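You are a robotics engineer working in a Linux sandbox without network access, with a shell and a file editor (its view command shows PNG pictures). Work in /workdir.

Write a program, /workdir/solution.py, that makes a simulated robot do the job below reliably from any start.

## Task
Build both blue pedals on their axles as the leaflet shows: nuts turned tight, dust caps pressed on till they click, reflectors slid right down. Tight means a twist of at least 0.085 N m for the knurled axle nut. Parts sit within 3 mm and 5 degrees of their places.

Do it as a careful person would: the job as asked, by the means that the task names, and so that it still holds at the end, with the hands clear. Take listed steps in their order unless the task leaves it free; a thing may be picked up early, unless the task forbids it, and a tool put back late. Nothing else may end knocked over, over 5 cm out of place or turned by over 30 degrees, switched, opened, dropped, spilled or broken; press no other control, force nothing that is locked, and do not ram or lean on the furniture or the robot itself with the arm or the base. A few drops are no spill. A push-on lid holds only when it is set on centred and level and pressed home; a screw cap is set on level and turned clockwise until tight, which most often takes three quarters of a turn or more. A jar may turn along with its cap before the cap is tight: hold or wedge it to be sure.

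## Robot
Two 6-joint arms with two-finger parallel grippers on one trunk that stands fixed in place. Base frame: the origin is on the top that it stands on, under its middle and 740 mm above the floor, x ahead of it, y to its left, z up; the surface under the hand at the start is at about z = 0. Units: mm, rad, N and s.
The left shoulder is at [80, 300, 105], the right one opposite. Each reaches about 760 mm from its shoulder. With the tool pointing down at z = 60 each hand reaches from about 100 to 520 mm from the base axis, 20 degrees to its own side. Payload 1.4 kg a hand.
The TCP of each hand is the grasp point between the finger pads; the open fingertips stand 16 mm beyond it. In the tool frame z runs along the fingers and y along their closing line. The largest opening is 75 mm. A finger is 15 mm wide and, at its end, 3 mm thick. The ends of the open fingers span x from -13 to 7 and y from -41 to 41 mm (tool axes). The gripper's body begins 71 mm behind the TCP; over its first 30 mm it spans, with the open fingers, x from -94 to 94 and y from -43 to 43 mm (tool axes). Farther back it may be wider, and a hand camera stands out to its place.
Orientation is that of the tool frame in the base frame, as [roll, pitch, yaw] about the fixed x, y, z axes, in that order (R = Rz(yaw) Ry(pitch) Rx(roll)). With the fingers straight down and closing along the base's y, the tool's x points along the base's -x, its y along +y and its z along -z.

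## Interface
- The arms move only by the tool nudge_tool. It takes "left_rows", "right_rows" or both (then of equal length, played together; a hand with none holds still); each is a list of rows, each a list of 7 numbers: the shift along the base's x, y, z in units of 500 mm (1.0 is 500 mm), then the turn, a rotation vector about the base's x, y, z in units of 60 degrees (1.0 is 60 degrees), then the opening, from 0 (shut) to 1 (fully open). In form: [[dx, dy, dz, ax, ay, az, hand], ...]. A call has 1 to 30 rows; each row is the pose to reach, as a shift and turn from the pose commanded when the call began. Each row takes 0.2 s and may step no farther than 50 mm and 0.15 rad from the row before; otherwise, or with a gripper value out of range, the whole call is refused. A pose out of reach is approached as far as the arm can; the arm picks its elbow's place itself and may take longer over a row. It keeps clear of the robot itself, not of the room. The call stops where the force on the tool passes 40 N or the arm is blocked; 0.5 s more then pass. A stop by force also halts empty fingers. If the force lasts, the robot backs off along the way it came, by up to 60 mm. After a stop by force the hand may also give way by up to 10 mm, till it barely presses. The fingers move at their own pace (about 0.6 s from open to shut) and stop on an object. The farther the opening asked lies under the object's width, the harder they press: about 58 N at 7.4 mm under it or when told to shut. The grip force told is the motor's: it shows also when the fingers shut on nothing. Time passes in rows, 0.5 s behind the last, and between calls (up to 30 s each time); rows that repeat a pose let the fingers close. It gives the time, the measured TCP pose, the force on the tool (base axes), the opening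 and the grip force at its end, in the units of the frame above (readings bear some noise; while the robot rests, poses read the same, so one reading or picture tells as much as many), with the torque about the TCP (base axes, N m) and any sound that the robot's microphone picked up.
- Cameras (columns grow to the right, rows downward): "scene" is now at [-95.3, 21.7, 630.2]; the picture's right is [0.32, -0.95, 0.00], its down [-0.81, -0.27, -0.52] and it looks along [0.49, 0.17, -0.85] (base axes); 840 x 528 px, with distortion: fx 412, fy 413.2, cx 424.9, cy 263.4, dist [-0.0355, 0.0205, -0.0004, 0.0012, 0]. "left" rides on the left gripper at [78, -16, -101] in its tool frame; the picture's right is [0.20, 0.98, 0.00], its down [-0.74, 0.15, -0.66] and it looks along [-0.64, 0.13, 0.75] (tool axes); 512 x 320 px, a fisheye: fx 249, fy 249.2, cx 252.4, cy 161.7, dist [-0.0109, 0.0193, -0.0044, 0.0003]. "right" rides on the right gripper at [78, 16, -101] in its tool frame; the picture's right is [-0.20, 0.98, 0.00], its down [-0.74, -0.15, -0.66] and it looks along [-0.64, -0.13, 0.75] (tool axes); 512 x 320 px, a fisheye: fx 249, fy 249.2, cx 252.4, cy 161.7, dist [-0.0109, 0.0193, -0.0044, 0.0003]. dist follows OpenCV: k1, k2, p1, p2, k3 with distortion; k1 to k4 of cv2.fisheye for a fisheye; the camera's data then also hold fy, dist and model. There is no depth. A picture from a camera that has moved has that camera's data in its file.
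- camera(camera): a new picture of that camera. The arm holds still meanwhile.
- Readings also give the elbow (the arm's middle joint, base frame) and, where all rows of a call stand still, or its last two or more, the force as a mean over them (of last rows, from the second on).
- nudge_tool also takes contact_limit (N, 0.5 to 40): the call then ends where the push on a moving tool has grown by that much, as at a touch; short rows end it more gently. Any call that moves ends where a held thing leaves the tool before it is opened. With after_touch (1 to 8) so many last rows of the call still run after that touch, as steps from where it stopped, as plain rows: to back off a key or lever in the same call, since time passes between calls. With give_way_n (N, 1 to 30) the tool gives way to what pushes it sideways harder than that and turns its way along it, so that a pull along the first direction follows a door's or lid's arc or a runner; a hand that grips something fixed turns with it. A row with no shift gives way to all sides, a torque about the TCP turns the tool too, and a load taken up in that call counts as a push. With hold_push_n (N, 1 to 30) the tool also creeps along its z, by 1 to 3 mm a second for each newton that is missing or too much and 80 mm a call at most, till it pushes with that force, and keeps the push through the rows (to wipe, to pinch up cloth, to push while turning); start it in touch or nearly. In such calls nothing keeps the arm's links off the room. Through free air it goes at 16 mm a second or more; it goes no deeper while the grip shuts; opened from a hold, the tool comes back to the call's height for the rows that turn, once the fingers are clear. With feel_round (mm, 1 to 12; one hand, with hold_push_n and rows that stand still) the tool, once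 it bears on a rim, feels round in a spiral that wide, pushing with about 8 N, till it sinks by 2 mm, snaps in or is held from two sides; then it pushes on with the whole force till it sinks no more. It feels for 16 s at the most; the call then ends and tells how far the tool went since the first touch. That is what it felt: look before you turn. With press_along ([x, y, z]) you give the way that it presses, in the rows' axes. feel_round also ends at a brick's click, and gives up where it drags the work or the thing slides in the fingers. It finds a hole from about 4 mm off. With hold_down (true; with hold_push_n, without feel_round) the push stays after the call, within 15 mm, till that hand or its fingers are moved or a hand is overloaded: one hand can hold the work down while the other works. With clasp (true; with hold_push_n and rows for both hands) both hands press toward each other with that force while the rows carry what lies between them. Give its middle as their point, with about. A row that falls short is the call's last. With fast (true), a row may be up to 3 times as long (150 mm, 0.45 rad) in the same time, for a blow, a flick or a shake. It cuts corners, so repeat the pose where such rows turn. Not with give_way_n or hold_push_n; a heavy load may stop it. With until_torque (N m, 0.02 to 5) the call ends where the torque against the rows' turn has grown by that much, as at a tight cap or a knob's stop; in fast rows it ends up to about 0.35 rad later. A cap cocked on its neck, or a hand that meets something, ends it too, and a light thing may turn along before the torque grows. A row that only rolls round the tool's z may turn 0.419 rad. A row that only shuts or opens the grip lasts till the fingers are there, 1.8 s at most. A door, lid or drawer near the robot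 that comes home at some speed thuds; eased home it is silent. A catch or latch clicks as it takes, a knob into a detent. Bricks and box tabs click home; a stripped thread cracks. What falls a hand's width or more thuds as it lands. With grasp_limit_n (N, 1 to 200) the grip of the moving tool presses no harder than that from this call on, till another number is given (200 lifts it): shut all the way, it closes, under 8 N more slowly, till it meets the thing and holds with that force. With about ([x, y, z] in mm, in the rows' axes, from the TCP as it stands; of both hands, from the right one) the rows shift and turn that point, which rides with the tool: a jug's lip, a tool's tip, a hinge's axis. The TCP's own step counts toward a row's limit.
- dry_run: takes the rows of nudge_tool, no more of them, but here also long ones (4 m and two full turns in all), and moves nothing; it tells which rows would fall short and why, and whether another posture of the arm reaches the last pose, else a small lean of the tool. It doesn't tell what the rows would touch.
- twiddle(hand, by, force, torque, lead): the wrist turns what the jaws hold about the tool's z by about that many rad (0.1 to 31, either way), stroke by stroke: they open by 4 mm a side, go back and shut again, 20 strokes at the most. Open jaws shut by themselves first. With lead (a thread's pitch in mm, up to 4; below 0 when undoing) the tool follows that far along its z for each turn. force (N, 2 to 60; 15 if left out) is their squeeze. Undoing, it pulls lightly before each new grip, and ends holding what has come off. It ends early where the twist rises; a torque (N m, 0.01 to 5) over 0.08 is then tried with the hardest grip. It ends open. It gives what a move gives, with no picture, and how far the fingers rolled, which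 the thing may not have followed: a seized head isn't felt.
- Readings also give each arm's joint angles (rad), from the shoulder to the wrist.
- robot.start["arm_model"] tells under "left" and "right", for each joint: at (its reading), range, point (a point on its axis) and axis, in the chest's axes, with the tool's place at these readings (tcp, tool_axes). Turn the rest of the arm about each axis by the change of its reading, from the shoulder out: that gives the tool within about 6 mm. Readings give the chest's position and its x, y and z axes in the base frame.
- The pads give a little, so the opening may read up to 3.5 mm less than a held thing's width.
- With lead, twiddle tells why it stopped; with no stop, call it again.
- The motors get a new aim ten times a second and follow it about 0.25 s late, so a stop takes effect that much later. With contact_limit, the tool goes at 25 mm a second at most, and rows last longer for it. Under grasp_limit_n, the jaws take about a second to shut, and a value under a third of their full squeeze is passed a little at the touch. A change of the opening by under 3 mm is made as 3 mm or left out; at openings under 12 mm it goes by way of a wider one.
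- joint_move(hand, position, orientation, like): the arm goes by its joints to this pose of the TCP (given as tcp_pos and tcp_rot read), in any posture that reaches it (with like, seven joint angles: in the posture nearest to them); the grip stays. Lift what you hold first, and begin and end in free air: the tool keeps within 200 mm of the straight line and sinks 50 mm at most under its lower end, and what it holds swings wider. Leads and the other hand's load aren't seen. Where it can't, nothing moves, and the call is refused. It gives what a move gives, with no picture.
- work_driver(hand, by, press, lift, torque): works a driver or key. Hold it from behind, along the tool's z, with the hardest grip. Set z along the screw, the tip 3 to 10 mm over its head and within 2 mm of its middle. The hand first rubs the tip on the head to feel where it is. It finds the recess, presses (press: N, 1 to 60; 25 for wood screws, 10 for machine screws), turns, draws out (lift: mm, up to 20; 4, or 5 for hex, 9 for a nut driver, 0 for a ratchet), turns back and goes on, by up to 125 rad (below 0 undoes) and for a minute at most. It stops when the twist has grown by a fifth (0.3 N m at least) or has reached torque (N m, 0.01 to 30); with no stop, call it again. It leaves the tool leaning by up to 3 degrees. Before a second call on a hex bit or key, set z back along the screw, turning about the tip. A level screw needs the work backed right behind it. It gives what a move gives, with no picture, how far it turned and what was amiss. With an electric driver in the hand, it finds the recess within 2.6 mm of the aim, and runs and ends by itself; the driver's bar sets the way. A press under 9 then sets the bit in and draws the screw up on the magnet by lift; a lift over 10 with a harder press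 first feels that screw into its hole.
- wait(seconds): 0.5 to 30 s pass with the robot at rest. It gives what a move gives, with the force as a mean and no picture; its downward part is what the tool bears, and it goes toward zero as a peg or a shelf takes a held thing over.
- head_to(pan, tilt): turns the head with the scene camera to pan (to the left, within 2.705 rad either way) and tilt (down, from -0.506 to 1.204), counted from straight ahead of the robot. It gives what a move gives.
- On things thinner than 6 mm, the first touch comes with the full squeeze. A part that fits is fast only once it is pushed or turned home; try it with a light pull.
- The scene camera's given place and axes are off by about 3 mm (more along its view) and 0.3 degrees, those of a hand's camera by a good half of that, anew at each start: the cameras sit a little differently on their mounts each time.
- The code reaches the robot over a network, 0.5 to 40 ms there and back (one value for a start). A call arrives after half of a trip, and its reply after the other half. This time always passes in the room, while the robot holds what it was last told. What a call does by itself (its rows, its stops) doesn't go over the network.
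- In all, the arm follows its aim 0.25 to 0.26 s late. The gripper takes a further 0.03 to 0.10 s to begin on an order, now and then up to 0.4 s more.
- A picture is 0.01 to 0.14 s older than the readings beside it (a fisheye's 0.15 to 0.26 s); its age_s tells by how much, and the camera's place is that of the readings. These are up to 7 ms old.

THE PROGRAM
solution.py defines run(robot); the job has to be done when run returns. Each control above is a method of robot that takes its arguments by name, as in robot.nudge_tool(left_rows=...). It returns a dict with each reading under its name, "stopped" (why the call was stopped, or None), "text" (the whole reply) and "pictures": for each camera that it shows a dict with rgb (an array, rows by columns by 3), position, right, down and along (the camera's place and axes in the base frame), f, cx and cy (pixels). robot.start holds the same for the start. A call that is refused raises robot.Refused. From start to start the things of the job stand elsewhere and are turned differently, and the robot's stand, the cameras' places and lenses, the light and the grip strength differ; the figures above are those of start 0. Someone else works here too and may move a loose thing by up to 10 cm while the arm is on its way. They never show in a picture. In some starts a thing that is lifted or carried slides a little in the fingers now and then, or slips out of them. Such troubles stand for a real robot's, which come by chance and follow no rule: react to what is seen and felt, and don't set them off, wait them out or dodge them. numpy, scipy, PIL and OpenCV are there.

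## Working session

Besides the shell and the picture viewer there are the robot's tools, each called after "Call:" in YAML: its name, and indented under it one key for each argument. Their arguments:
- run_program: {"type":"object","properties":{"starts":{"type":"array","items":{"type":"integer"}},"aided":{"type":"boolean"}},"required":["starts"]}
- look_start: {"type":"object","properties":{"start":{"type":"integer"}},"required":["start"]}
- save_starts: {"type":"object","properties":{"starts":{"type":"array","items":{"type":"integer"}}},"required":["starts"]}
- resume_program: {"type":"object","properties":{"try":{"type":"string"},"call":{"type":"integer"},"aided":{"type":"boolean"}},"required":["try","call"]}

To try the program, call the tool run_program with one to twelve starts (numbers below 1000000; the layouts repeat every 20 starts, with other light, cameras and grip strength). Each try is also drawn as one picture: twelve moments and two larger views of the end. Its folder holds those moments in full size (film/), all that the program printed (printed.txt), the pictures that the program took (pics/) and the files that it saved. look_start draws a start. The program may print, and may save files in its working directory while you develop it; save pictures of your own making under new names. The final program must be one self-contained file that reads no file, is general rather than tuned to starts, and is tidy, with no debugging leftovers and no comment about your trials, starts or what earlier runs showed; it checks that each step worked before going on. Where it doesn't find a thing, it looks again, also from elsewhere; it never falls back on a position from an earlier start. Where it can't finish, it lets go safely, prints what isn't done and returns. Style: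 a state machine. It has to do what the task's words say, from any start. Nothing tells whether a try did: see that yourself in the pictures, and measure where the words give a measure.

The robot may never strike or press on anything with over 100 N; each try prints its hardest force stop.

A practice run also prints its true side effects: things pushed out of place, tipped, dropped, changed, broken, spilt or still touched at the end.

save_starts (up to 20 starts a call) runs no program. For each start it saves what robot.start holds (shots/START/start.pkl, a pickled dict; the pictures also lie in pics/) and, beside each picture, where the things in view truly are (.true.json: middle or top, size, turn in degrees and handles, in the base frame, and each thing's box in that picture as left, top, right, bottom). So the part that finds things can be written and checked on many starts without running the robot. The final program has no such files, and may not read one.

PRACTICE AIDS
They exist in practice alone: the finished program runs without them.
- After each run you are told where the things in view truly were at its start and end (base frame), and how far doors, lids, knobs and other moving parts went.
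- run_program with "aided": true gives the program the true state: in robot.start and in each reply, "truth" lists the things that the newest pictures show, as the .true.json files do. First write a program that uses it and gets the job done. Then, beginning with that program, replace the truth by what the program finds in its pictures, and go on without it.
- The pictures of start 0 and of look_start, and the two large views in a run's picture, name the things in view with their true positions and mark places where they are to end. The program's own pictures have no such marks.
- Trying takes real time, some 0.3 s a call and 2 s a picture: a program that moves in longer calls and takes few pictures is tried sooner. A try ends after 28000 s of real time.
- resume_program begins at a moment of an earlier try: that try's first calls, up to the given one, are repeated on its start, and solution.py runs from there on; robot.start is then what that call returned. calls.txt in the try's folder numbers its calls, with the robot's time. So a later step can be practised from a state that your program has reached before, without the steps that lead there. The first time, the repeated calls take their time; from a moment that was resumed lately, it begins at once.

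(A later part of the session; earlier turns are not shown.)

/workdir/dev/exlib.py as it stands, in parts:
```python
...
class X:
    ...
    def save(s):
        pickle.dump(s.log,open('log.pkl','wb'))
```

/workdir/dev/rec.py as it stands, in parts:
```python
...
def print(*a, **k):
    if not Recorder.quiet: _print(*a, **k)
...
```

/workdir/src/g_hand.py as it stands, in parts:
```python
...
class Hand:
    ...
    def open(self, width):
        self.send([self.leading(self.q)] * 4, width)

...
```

Call:
run_program:
  starts: [245,246,248,249,250,252,253,255]
  aided: false

```text
start 245: the program ran to its end; ended at 1861 s after 1139 calls; force stops 0; side effects: none; picture: runs/035_start245/film.png
truly, at the start (base frame, mm): large red bearing middle [230.0, 217.0, 17.0], turned -93.0 degrees; pedal body middle [468.0, 91.0, 39.0], turned -155.0 degrees; small green bearing middle [233.0, 272.0, 17.0], turned -93.0 degrees; pedal reflector middle [228.0, 161.0, 37.0], turned -93.0 degrees; pedal reflector middle [226.0, 125.0, 37.0], turned -93.0 degrees; large red bearing middle [219.0, -2.0, 17.0], turned -93.0 degrees; pedal body middle [406.0, -166.0, 39.0], turned -52.0 degrees; small green bearing middle [216.0, -57.0, 17.0], turned -93.0 degrees; pedal reflector middle [224.0, 89.0, 37.0], turned -93.0 degrees; pedal reflector middle [222.0, 53.0, 37.0], turned -93.0 degrees; knurled axle nut middle [440.0, 251.0, 6.0], turned -178.0 degrees; pedal dust cap middle [305.0, 193.0, 11.0], turned -166.0 degrees; knurled axle nut middle [426.0, -65.0, 6.0], turned -126.0 degrees; pedal dust cap middle [289.0, -80.0, 11.0], turned -128.0 degrees; arbor spacer middle [315.0, -350.0, 77.0], turned -90.0 degrees; steel wire wheel middle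 [315.0, -350.0, 65.0], turned -90.0 degrees
truly, at the end (base frame, mm): pedal body middle [385.0, 180.0, 76.0], turned -90.0 degrees; pedal reflector middle [386.0, 77.0, 81.0], turned -91.0 degrees; pedal reflector middle [384.0, 3.0, 81.0], turned -91.0 degrees; pedal body middle [385.0, 40.0, 76.0], turned -91.0 degrees; pedal reflector middle [385.0, 143.0, 81.0], turned -92.0 degrees; pedal reflector middle [385.0, 217.0, 81.0], turned -89.0 degrees; pedal dust cap middle [385.0, 40.0, 126.0], turned 179.0 degrees; pedal dust cap middle [385.0, 180.0, 126.0], turned -83.0 degrees; arbor spacer middle [315.0, -350.0, 77.0], turned -90.0 degrees; steel wire wheel middle [315.0, -350.0, 65.0], turned -90.0 degrees; arbor flange middle [425.0, -410.0, 5.0], turned -90.0 degrees; scrap tray middle [295.0, -525.0, 14.0], turned -90.0 degrees; stripping disc middle [425.0, -330.0, 7.0], turned -90.0 degrees; knurled arbor nut middle [425.0, -480.0, 9.0], turned -90.0 degrees; folded grey shorts middle [356.0, 560.0, 24.0], turned -89.0 degrees; brass wheel middle [275.0, -230.0, 6.0], turned -90.0 degrees
Both pedals are built.

start 246: the program ran to its end; ended at 1866 s after 1135 calls; force stops 0; side effects: none; picture: runs/035_start246/film.png
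truly, at the start (base frame, mm): large red bearing middle [228.0, 97.0, 17.0], turned -87.0 degrees; pedal body middle [428.0, 277.0, 39.0], turned 56.0 degrees; small green bearing middle [226.0, 152.0, 17.0], turned -87.0 degrees; pedal reflector middle [231.0, 42.0, 37.0], turned -87.0 degrees; pedal reflector middle [233.0, 6.0, 37.0], turned -87.0 degrees; large red bearing middle [240.0, -122.0, 17.0], turned -87.0 degrees; pedal body middle [453.0, -119.0, 39.0], turned -66.0 degrees; small green bearing middle [242.0, -177.0, 17.0], turned -87.0 degrees; pedal reflector middle [235.0, -30.0, 37.0], turned -87.0 degrees; pedal reflector middle [237.0, -66.0, 37.0], turned -87.0 degrees; knurled axle nut middle [303.0, 172.0, 6.0], turned 70.0 degrees; pedal dust cap middle [271.0, 229.0, 11.0], turned 82.0 degrees; knurled axle nut middle [296.0, -125.0, 6.0], turned 122.0 degrees; pedal dust cap middle [371.0, -184.0, 11.0], turned -100.0 degrees; arbor spacer middle [425.0, -300.0, 6.0], turned -90.0 degrees; arbor spacer middle [315.0, -400.0, 77.0], turned -90.0 degrees
truly, at the end (base frame, mm): pedal body middle [385.0, 130.0, 76.0], turned 89.0 degrees; pedal reflector middle [385.0, 167.0, 81.0], turned -91.0 degrees; pedal reflector middle [385.0, 93.0, 81.0], turned -91.0 degrees; pedal body middle [385.0, -10.0, 76.0], turned -90.0 degrees; pedal reflector middle [385.0, 27.0, 81.0], turned -90.0 degrees; pedal reflector middle [384.0, -47.0, 81.0], turned -90.0 degrees; pedal dust cap middle [385.0, 130.0, 126.0], turned 52.0 degrees; pedal dust cap middle [385.0, -10.0, 126.0], turned -85.0 degrees; arbor spacer middle [315.0, -400.0, 77.0], turned -90.0 degrees; steel wire wheel middle [315.0, -400.0, 65.0], turned -90.0 degrees; folded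 grey shorts middle [356.0, 510.0, 24.0], turned -89.0 degrees; brass wheel middle [275.0, -280.0, 6.0], turned -90.0 degrees; stripping disc middle [425.0, -380.0, 7.0], turned -90.0 degrees; arbor flange middle [425.0, -460.0, 5.0], turned -90.0 degrees; folded grey shorts middle [362.0, 516.0, 8.0], turned -91.0 degrees; arbor spacer middle [425.0, -300.0, 6.0], turned -90.0 degrees
approach: the nut is not where it was
Both pedals are built.

start 248: the program ran to its end; ended at 1686 s after 1084 calls; force stops 0; side effects: none; picture: runs/035_start248/film.png
truly, at the start (base frame, mm): large red bearing middle [243.0, 135.0, 17.0], turned -94.0 degrees; pedal body middle [414.0, 300.0, 39.0], turned -17.0 degrees; small green bearing middle [247.0, 190.0, 17.0], turned -94.0 degrees; pedal reflector middle [238.0, 80.0, 37.0], turned -94.0 degrees; pedal reflector middle [236.0, 44.0, 37.0], turned -94.0 degrees; large red bearing middle [226.0, -84.0, 17.0], turned -94.0 degrees; pedal body middle [476.0, -3.0, 39.0], turned 76.0 degrees; small green bearing middle [221.0, -139.0, 17.0], turned -94.0 degrees; pedal reflector middle [233.0, 8.0, 37.0], turned -94.0 degrees; pedal reflector middle [230.0, -28.0, 37.0], turned -94.0 degrees; knurled axle nut middle [310.0, 168.0, 6.0], turned 152.0 degrees; pedal dust cap middle [224.0, 258.0, 11.0], turned -106.0 degrees; knurled axle nut middle [334.0, -105.0, 6.0], turned 29.0 degrees; pedal dust cap middle [385.0, -162.0, 11.0], turned 117.0 degrees; arbor spacer middle [425.0, -300.0, 6.0], turned -90.0 degrees; arbor spacer middle [315.0, -400.0, 77.0], turned -90.0 degrees
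truly, at the end (base frame, mm): pedal body middle [385.0, -10.0, 76.0], turned -89.0 degrees; pedal reflector middle [384.0, 27.0, 81.0], turned -89.0 degrees; pedal reflector middle [383.0, 93.0, 81.0], turned -92.0 degrees; pedal body middle [385.0, 130.0, 76.0], turned 88.0 degrees; pedal reflector middle [386.0, 167.0, 81.0], turned -92.0 degrees; pedal reflector middle [386.0, -48.0, 81.0], turned -89.0 degrees; pedal dust cap middle [385.0, 130.0, 126.0], turned -166.0 degrees; pedal dust cap middle [385.0, -10.0, 126.0], turned 130.0 degrees; arbor spacer middle [315.0, -400.0, 77.0], turned -90.0 degrees; steel wire wheel middle [315.0, -400.0, 65.0], turned -90.0 degrees; folded grey shorts middle [356.0, 510.0, 24.0], turned -89.0 degrees; stripping disc middle [425.0, -380.0, 7.0], turned -90.0 degrees; brass wheel middle [275.0, -280.0, 6.0], turned -90.0 degrees; arbor flange middle [425.0, -460.0, 5.0], turned -90.0 degrees; folded grey shorts middle [362.0, 516.0, 8.0], turned -91.0 degrees; arbor spacer middle [425.0, -300.0, 6.0], turned -90.0 degrees
Both pedals are built.

start 249: the program ran to its end; ended at 1707 s after 1280 calls; force stops 0; side effects: none; picture: runs/035_start249/film.png
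truly, at the start (base frame, mm): large red bearing middle [204.0, 181.0, 17.0], turned -92.0 degrees; pedal body middle [418.0, 260.0, 39.0], turned -46.0 degrees; small green bearing middle [205.0, 236.0, 17.0], turned -92.0 degrees; pedal reflector middle [202.0, 125.0, 37.0], turned -92.0 degrees; pedal reflector middle [201.0, 89.0, 37.0], turned -92.0 degrees; large red bearing middle [196.0, -39.0, 17.0], turned -92.0 degrees; pedal body middle [402.0, -138.0, 39.0], turned 177.0 degrees; small green bearing middle [195.0, -94.0, 17.0], turned -92.0 degrees; pedal reflector middle [199.0, 53.0, 37.0], turned -92.0 degrees; pedal reflector middle [198.0, 17.0, 37.0], turned -92.0 degrees; knurled axle nut middle [270.0, 233.0, 6.0], turned 134.0 degrees; pedal dust cap middle [376.0, 358.0, 11.0], turned 71.0 degrees; knurled axle nut middle [303.0, -58.0, 6.0], turned -6.0 degrees; pedal dust cap middle [317.0, -157.0, 11.0], turned 69.0 degrees; stripping disc middle [375.0, -330.0, 7.0], turned -90.0 degrees; arbor spacer middle [375.0, -250.0, 6.0], turned -90.0 degrees
truly, at the end (base frame, mm): pedal body middle [335.0, 180.0, 76.0], turned -91.0 degrees; pedal reflector middle [335.0, 217.0, 81.0], turned -91.0 degrees; pedal reflector middle [335.0, 3.0, 81.0], turned -91.0 degrees; pedal body middle [335.0, 40.0, 76.0], turned -91.0 degrees; pedal reflector middle [334.0, 143.0, 81.0], turned -91.0 degrees; pedal reflector middle [335.0, 78.0, 81.0], turned -91.0 degrees; pedal dust cap middle [335.0, 180.0, 126.0], turned 40.0 degrees; pedal dust cap middle [335.0, 40.0, 126.0], turned 100.0 degrees; arbor spacer middle [265.0, -350.0, 77.0], turned -90.0 degrees; steel wire wheel middle [265.0, -350.0, 65.0], turned -90.0 degrees; arbor flange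 middle [375.0, -410.0, 5.0], turned -90.0 degrees; stripping disc middle [375.0, -330.0, 7.0], turned -90.0 degrees; knurled arbor nut middle [375.0, -480.0, 9.0], turned -90.0 degrees; scrap tray middle [245.0, -525.0, 14.0], turned -90.0 degrees; folded grey shorts middle [306.0, 560.0, 24.0], turned -89.0 degrees; arbor spacer middle [375.0, -250.0, 6.0], turned -90.0 degrees
insert: the reflector catches at a height of 99 mm
Both pedals are built.

start 250: the program ran to its end; ended at 1964 s after 1148 calls; force stops 0; side effects: none; picture: runs/035_start250/film.png
truly, at the start (base frame, mm): large red bearing middle [245.0, 244.0, 17.0], turned -88.0 degrees; pedal body middle [468.0, 285.0, 39.0], turned 4.0 degrees; small green bearing middle [244.0, 299.0, 17.0], turned -88.0 degrees; pedal reflector middle [247.0, 188.0, 37.0], turned -88.0 degrees; pedal reflector middle [249.0, 152.0, 37.0], turned -88.0 degrees; large red bearing middle [253.0, 24.0, 17.0], turned -88.0 degrees; pedal body middle [384.0, -177.0, 39.0], turned 158.0 degrees; small green bearing middle [255.0, -31.0, 17.0], turned -88.0 degrees; pedal reflector middle [250.0, 116.0, 37.0], turned -88.0 degrees; pedal reflector middle [251.0, 80.0, 37.0], turned -88.0 degrees; knurled axle nut middle [318.0, 156.0, 6.0], turned 6.0 degrees; pedal dust cap middle [334.0, 308.0, 11.0], turned -16.0 degrees; knurled axle nut middle [461.0, -114.0, 6.0], turned -93.0 degrees; pedal dust cap middle [246.0, -189.0, 11.0], turned 109.0 degrees; arbor spacer middle [425.0, -300.0, 6.0], turned -90.0 degrees; arbor spacer middle [315.0, -400.0, 77.0], turned -90.0 degrees
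truly, at the end (base frame, mm): pedal body middle [385.0, 130.0, 76.0], turned -92.0 degrees; pedal reflector middle [385.0, 167.0, 81.0], turned -92.0 degrees; pedal reflector middle [384.0, 93.0, 81.0], turned -90.0 degrees; pedal body middle [385.0, -10.0, 76.0], turned 89.0 degrees; pedal reflector middle [385.0, 27.0, 81.0], turned -92.0 degrees; pedal reflector middle [385.0, -47.0, 81.0], turned -91.0 degrees; pedal dust cap middle [385.0, 130.0, 126.0], turned -46.0 degrees; pedal dust cap middle [385.0, -10.0, 126.0], turned 140.0 degrees; arbor spacer middle [315.0, -400.0, 77.0], turned -90.0 degrees; steel wire wheel middle [315.0, -400.0, 65.0], turned -90.0 degrees; folded grey shorts middle [356.0, 510.0, 24.0], turned -89.0 degrees; brass wheel middle [275.0, -280.0, 6.0], turned -90.0 degrees; stripping disc middle [425.0, -380.0, 7.0], turned -90.0 degrees; folded grey shorts middle [362.0, 516.0, 8.0], turned -91.0 degrees; arbor flange middle [425.0, -460.0, 5.0], turned -90.0 degrees; arbor spacer middle [425.0, -300.0, 6.0], turned -90.0 degrees
Both pedals are built.

start 252: the program ran to its end; ended at 1703 s after 1042 calls; force stops 0; side effects: none; picture: runs/035_start252/film.png
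truly, at the start (base frame, mm): large red bearing middle [260.0, 170.0, 17.0], turned -90.0 degrees; pedal body middle [127.0, 172.0, 39.0], turned -119.0 degrees; small green bearing middle [260.0, 225.0, 17.0], turned -90.0 degrees; pedal reflector middle [260.0, 114.0, 37.0], turned -90.0 degrees; pedal reflector middle [260.0, 78.0, 37.0], turned -90.0 degrees; large red bearing middle [260.0, -50.0, 17.0], turned -90.0 degrees; pedal body middle [466.0, 31.0, 39.0], turned 162.0 degrees; small green bearing middle [260.0, -105.0, 17.0], turned -90.0 degrees; pedal reflector middle [260.0, 42.0, 37.0], turned -90.0 degrees; pedal reflector middle [260.0, 6.0, 37.0], turned -90.0 degrees; knurled axle nut middle [359.0, 291.0, 6.0], turned -92.0 degrees; pedal dust cap middle [315.0, 203.0, 11.0], turned 121.0 degrees; knurled axle nut middle [405.0, -98.0, 6.0], turned -23.0 degrees; pedal dust cap middle [404.0, -164.0, 11.0], turned -7.0 degrees; arbor spacer middle [425.0, -300.0, 6.0], turned -90.0 degrees; arbor spacer middle [315.0, -400.0, 77.0], turned -90.0 degrees
truly, at the end (base frame, mm): pedal body middle [385.0, 130.0, 76.0], turned -90.0 degrees; pedal reflector middle [384.0, 167.0, 81.0], turned -90.0 degrees; pedal reflector middle [385.0, 92.0, 81.0], turned -90.0 degrees; pedal body middle [385.0, -10.0, 76.0], turned 88.0 degrees; pedal reflector middle [386.0, 27.0, 81.0], turned -92.0 degrees; pedal reflector middle [384.0, -47.0, 81.0], turned -92.0 degrees; pedal dust cap middle [385.0, 130.0, 126.0], turned 122.0 degrees; pedal dust cap middle [385.0, -10.0, 126.0], turned 23.0 degrees; arbor spacer middle [315.0, -400.0, 77.0], turned -90.0 degrees; steel wire wheel middle [315.0, -400.0, 65.0], turned -90.0 degrees; folded grey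 shorts middle [356.0, 510.0, 24.0], turned -89.0 degrees; stripping disc middle [425.0, -380.0, 7.0], turned -90.0 degrees; brass wheel middle [275.0, -280.0, 6.0], turned -90.0 degrees; arbor flange middle [425.0, -460.0, 5.0], turned -90.0 degrees; folded grey shorts middle [362.0, 516.0, 8.0], turned -91.0 degrees; arbor spacer middle [425.0, -300.0, 6.0], turned -90.0 degrees
Both pedals are built.

start 253: the program ran to its end; ended at 1736 s after 1266 calls; force stops 0; side effects: none; picture: runs/035_start253/film.png
truly, at the start (base frame, mm): large red bearing middle [227.0, 192.0, 17.0], turned -92.0 degrees; pedal body middle [468.0, 137.0, 39.0], turned -134.0 degrees; small green bearing middle [230.0, 247.0, 17.0], turned -92.0 degrees; pedal reflector middle [225.0, 136.0, 37.0], turned -92.0 degrees; pedal reflector middle [224.0, 100.0, 37.0], turned -92.0 degrees; large red bearing middle [218.0, -28.0, 17.0], turned -92.0 degrees; pedal body middle [215.0, -200.0, 39.0], turned -18.0 degrees; small green bearing middle [216.0, -83.0, 17.0], turned -92.0 degrees; pedal reflector middle [222.0, 64.0, 37.0], turned -92.0 degrees; pedal reflector middle [221.0, 28.0, 37.0], turned -92.0 degrees; knurled axle nut middle [381.0, 286.0, 6.0], turned -91.0 degrees; pedal dust cap middle [287.0, 267.0, 11.0], turned -89.0 degrees; knurled axle nut middle [313.0, -79.0, 6.0], turned 21.0 degrees; pedal dust cap middle [423.0, -121.0, 11.0], turned 45.0 degrees; arbor spacer middle [425.0, -300.0, 6.0], turned -90.0 degrees; arbor spacer middle [315.0, -400.0, 77.0], turned -90.0 degrees
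truly, at the end (base frame, mm): pedal body middle [385.0, 130.0, 76.0], turned -91.0 degrees; pedal reflector middle [384.0, 93.0, 81.0], turned -91.0 degrees; pedal reflector middle [385.0, 167.0, 81.0], turned -91.0 degrees; pedal body middle [385.0, -10.0, 76.0], turned -91.0 degrees; pedal reflector middle [386.0, 28.0, 81.0], turned -91.0 degrees; pedal reflector middle [384.0, -47.0, 81.0], turned -94.0 degrees; pedal dust cap middle [385.0, 130.0, 126.0], turned -104.0 degrees; pedal dust cap middle [385.0, -10.0, 126.0], turned 59.0 degrees; arbor spacer middle [315.0, -400.0, 77.0], turned -90.0 degrees; steel wire wheel middle [315.0, -400.0, 65.0], turned -90.0 degrees; folded grey shorts middle [356.0, 510.0, 24.0], turned -89.0 degrees; stripping disc middle [425.0, -380.0, 7.0], turned -90.0 degrees; brass wheel middle [275.0, -280.0, 6.0], turned -90.0 degrees; folded grey shorts middle [362.0, 516.0, 8.0], turned -91.0 degrees; arbor flange middle [425.0, -460.0, 5.0], turned -90.0 degrees; arbor spacer middle [425.0, -300.0, 6.0], turned -90.0 degrees
Both pedals are built.

start 255: the program ran to its end; ended at 1801 s after 956 calls; force stops 0; side effects: none; picture: runs/035_start255/film.png
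truly, at the start (base frame, mm): large red bearing middle [260.0, 166.0, 17.0], turned -80.0 degrees; pedal body middle [449.0, 174.0, 39.0], turned 131.0 degrees; small green bearing middle [250.0, 221.0, 17.0], turned -80.0 degrees; pedal reflector middle [270.0, 111.0, 37.0], turned -80.0 degrees; pedal reflector middle [277.0, 76.0, 37.0], turned -80.0 degrees; large red bearing middle [299.0, -50.0, 17.0], turned -80.0 degrees; pedal body middle [421.0, -171.0, 39.0], turned -149.0 degrees; small green bearing middle [309.0, -104.0, 17.0], turned -80.0 degrees; pedal reflector middle [283.0, 40.0, 37.0], turned -80.0 degrees; pedal reflector middle [289.0, 5.0, 37.0], turned -80.0 degrees; knurled axle nut middle [380.0, 232.0, 6.0], turned -64.0 degrees; pedal dust cap middle [366.0, 298.0, 11.0], turned -72.0 degrees; knurled axle nut middle [481.0, -50.0, 6.0], turned 120.0 degrees; pedal dust cap middle [229.0, -208.0, 11.0], turned 51.0 degrees; arbor spacer middle [425.0, -300.0, 6.0], turned -90.0 degrees; arbor spacer middle [315.0, -400.0, 77.0], turned -90.0 degrees
truly, at the end (base frame, mm): pedal body middle [385.0, 130.0, 76.0], turned 89.0 degrees; pedal reflector middle [384.0, 92.0, 81.0], turned -91.0 degrees; pedal reflector middle [386.0, 167.0, 81.0], turned -93.0 degrees; pedal body middle [385.0, -10.0, 76.0], turned -90.0 degrees; pedal reflector middle [385.0, 27.0, 81.0], turned -90.0 degrees; pedal reflector middle [385.0, -47.0, 81.0], turned -90.0 degrees; pedal dust cap middle [385.0, 130.0, 126.0], turned -104.0 degrees; pedal dust cap middle [385.0, -10.0, 126.0], turned 97.0 degrees; arbor spacer middle [315.0, -400.0, 77.0], turned -90.0 degrees; steel wire wheel middle [315.0, -400.0, 65.0], turned -90.0 degrees; stripping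 disc middle [425.0, -380.0, 7.0], turned -90.0 degrees; folded grey shorts middle [356.0, 510.0, 24.0], turned -89.0 degrees; brass wheel middle [275.0, -280.0, 6.0], turned -90.0 degrees; arbor flange middle [425.0, -460.0, 5.0], turned -90.0 degrees; arbor spacer middle [425.0, -300.0, 6.0], turned -90.0 degrees; folded grey shorts middle [362.0, 516.0, 8.0], turned -91.0 degrees
Both pedals are built.
```

```bash
cd /workdir && ls runs/035_start245 runs/035_start245/film | head -40; python - <<'E'
from PIL import Image
im=Image.open('runs/035_start245/film.png'); print(im.size)
E
for s in 245 246 248 249 250 252 253 255; do echo "== $s"; cat runs/035_start$s/printed.txt; done; grep -n twiddle runs/035_start253/calls.txt | cut -c1-260 | head
```

```text
runs/035_start245:
calls.txt
film
film.png
pics
printed.txt
solution.py

runs/035_start245/film:
00_0s.png
01_48s.png
02_97s.png
03_159s.png
04_258s.png
05_403s.png
06_655s.png
07_811s.png
08_1009s.png
09_1250s.png
10_1539s.png
11_1861s.png
(1280, 1000)
== 245
Both pedals are built.
== 246
approach: the nut is not where it was
Both pedals are built.
== 248
Both pedals are built.
== 249
insert: the reflector catches at a height of 99 mm
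Both pedals are built.
== 250
Both pedals are built.
== 252
Both pedals are built.
== 253
Both pedals are built.
== 255
Both pedals are built.
```

View /workdir/runs/035_start253/film.png

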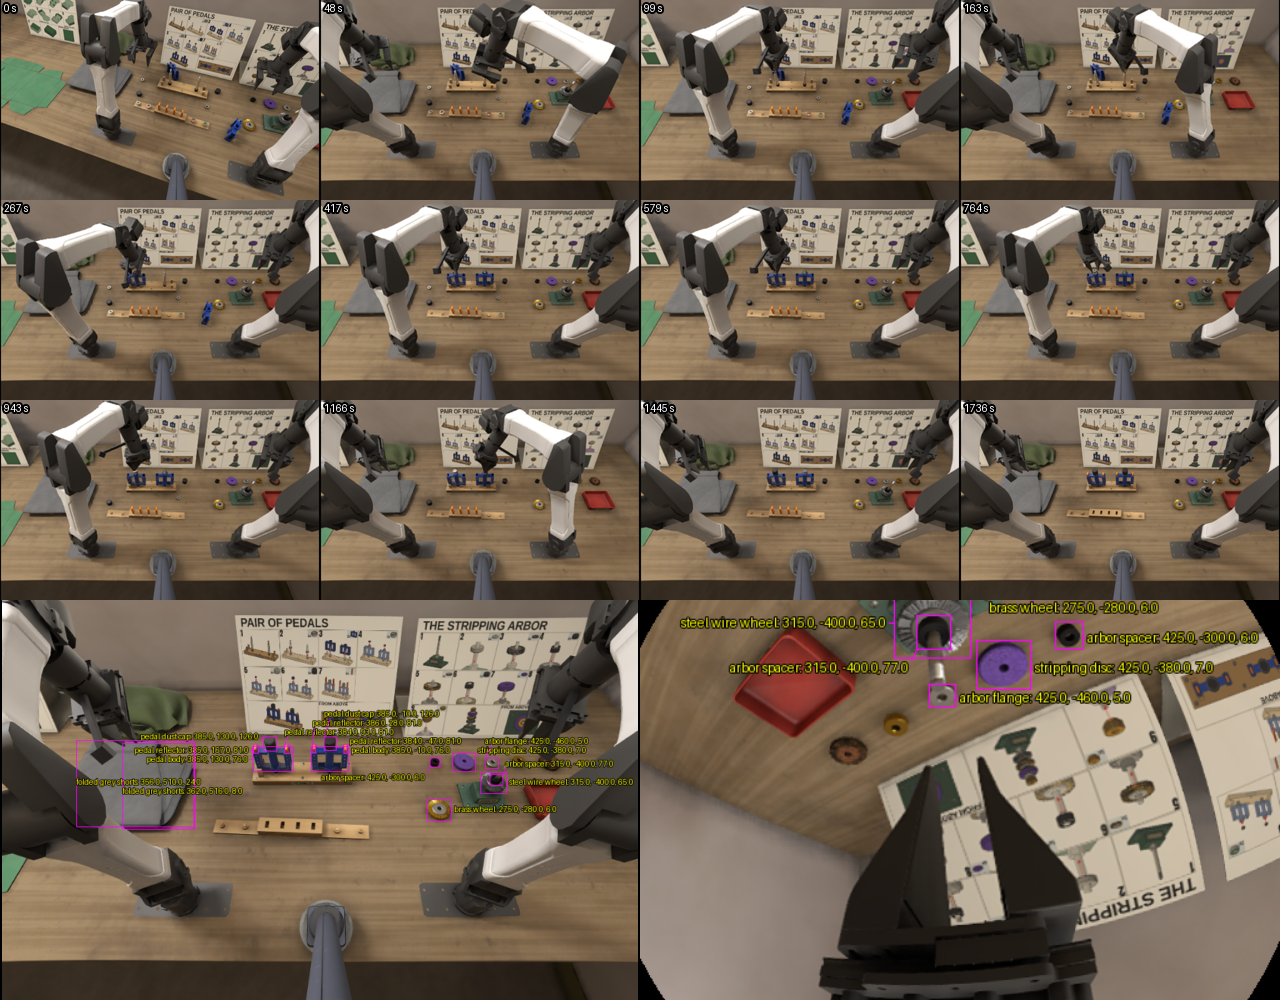

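```bash
cd /workdir && python - <<'E'
from PIL import Image, ImageDraw
import glob
S=[245,246,248,249,250,252,253,255]
W,H=480,330
sheet=Image.new('RGB',(W*3,H*3))
for i,s in enumerate(S):
    f=sorted(glob.glob(f'runs/035_start{s}/film/11_*.png'))[0]
    im=Image.open(f).convert('RGB'); w,h=im.size
    c=im.crop((int(w*.25),int(h*.22),int(w*.70),int(h*.72))).resize((W,H),Image.LANCZOS)
    ImageDraw.Draw(c).text((4,4),str(s),fill=(255,255,0))
    sheet.paste(c,((i%3)*W,(i//3)*H))
sheet.save('v/ends_035.png')
E
cmp solution.py runs/035_start255/solution.py && echo "same file as run"
```

```text
same file as run
```

View /workdir/v/ends_035.png

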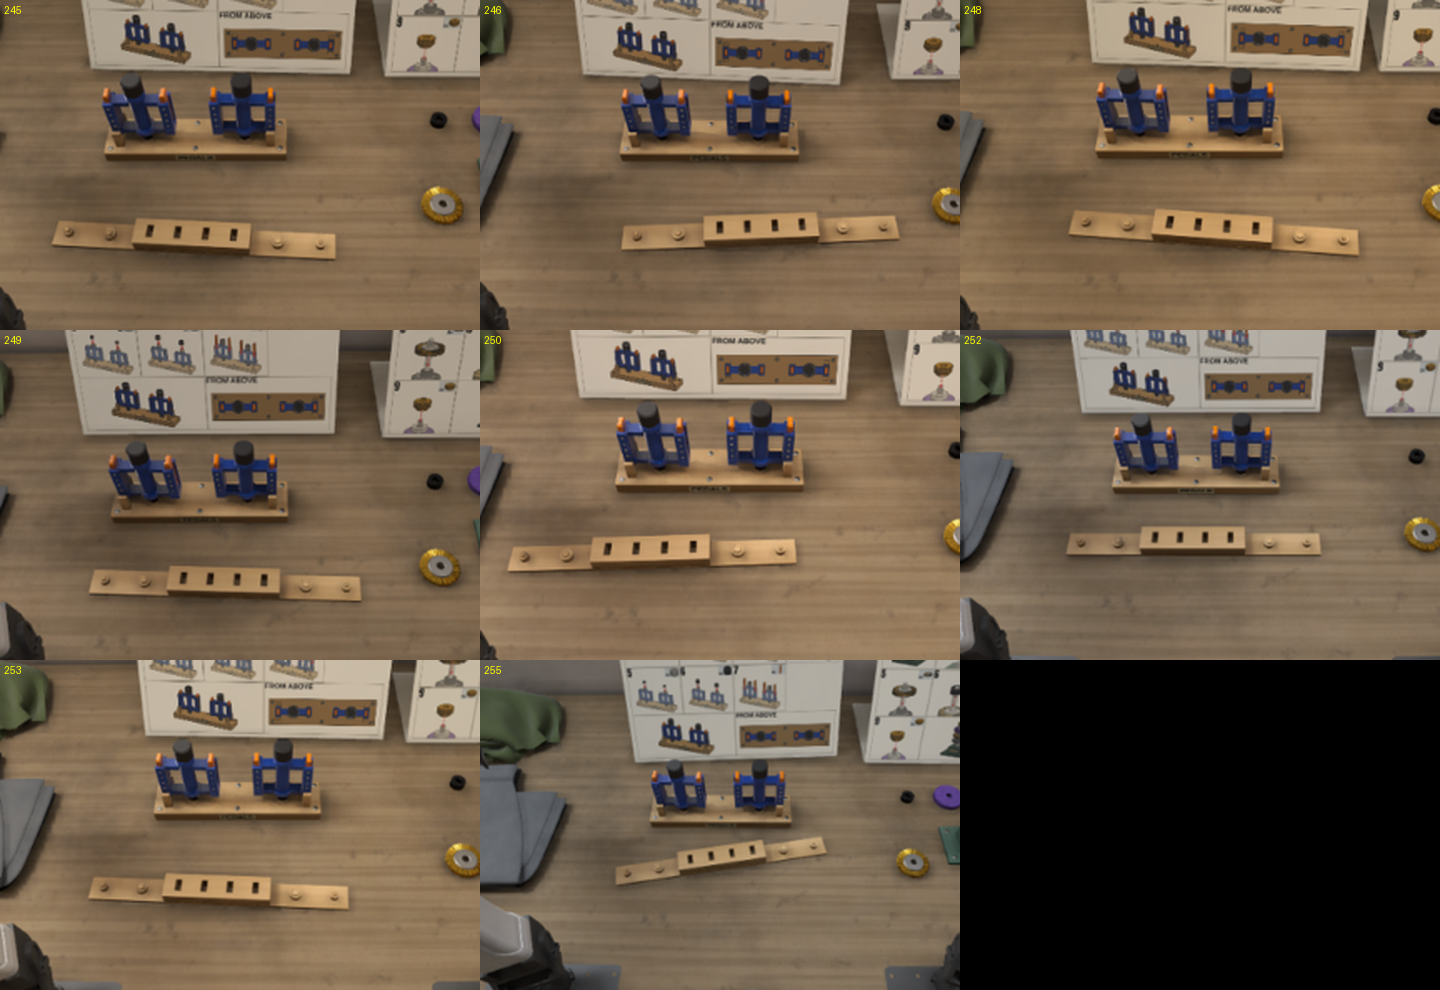

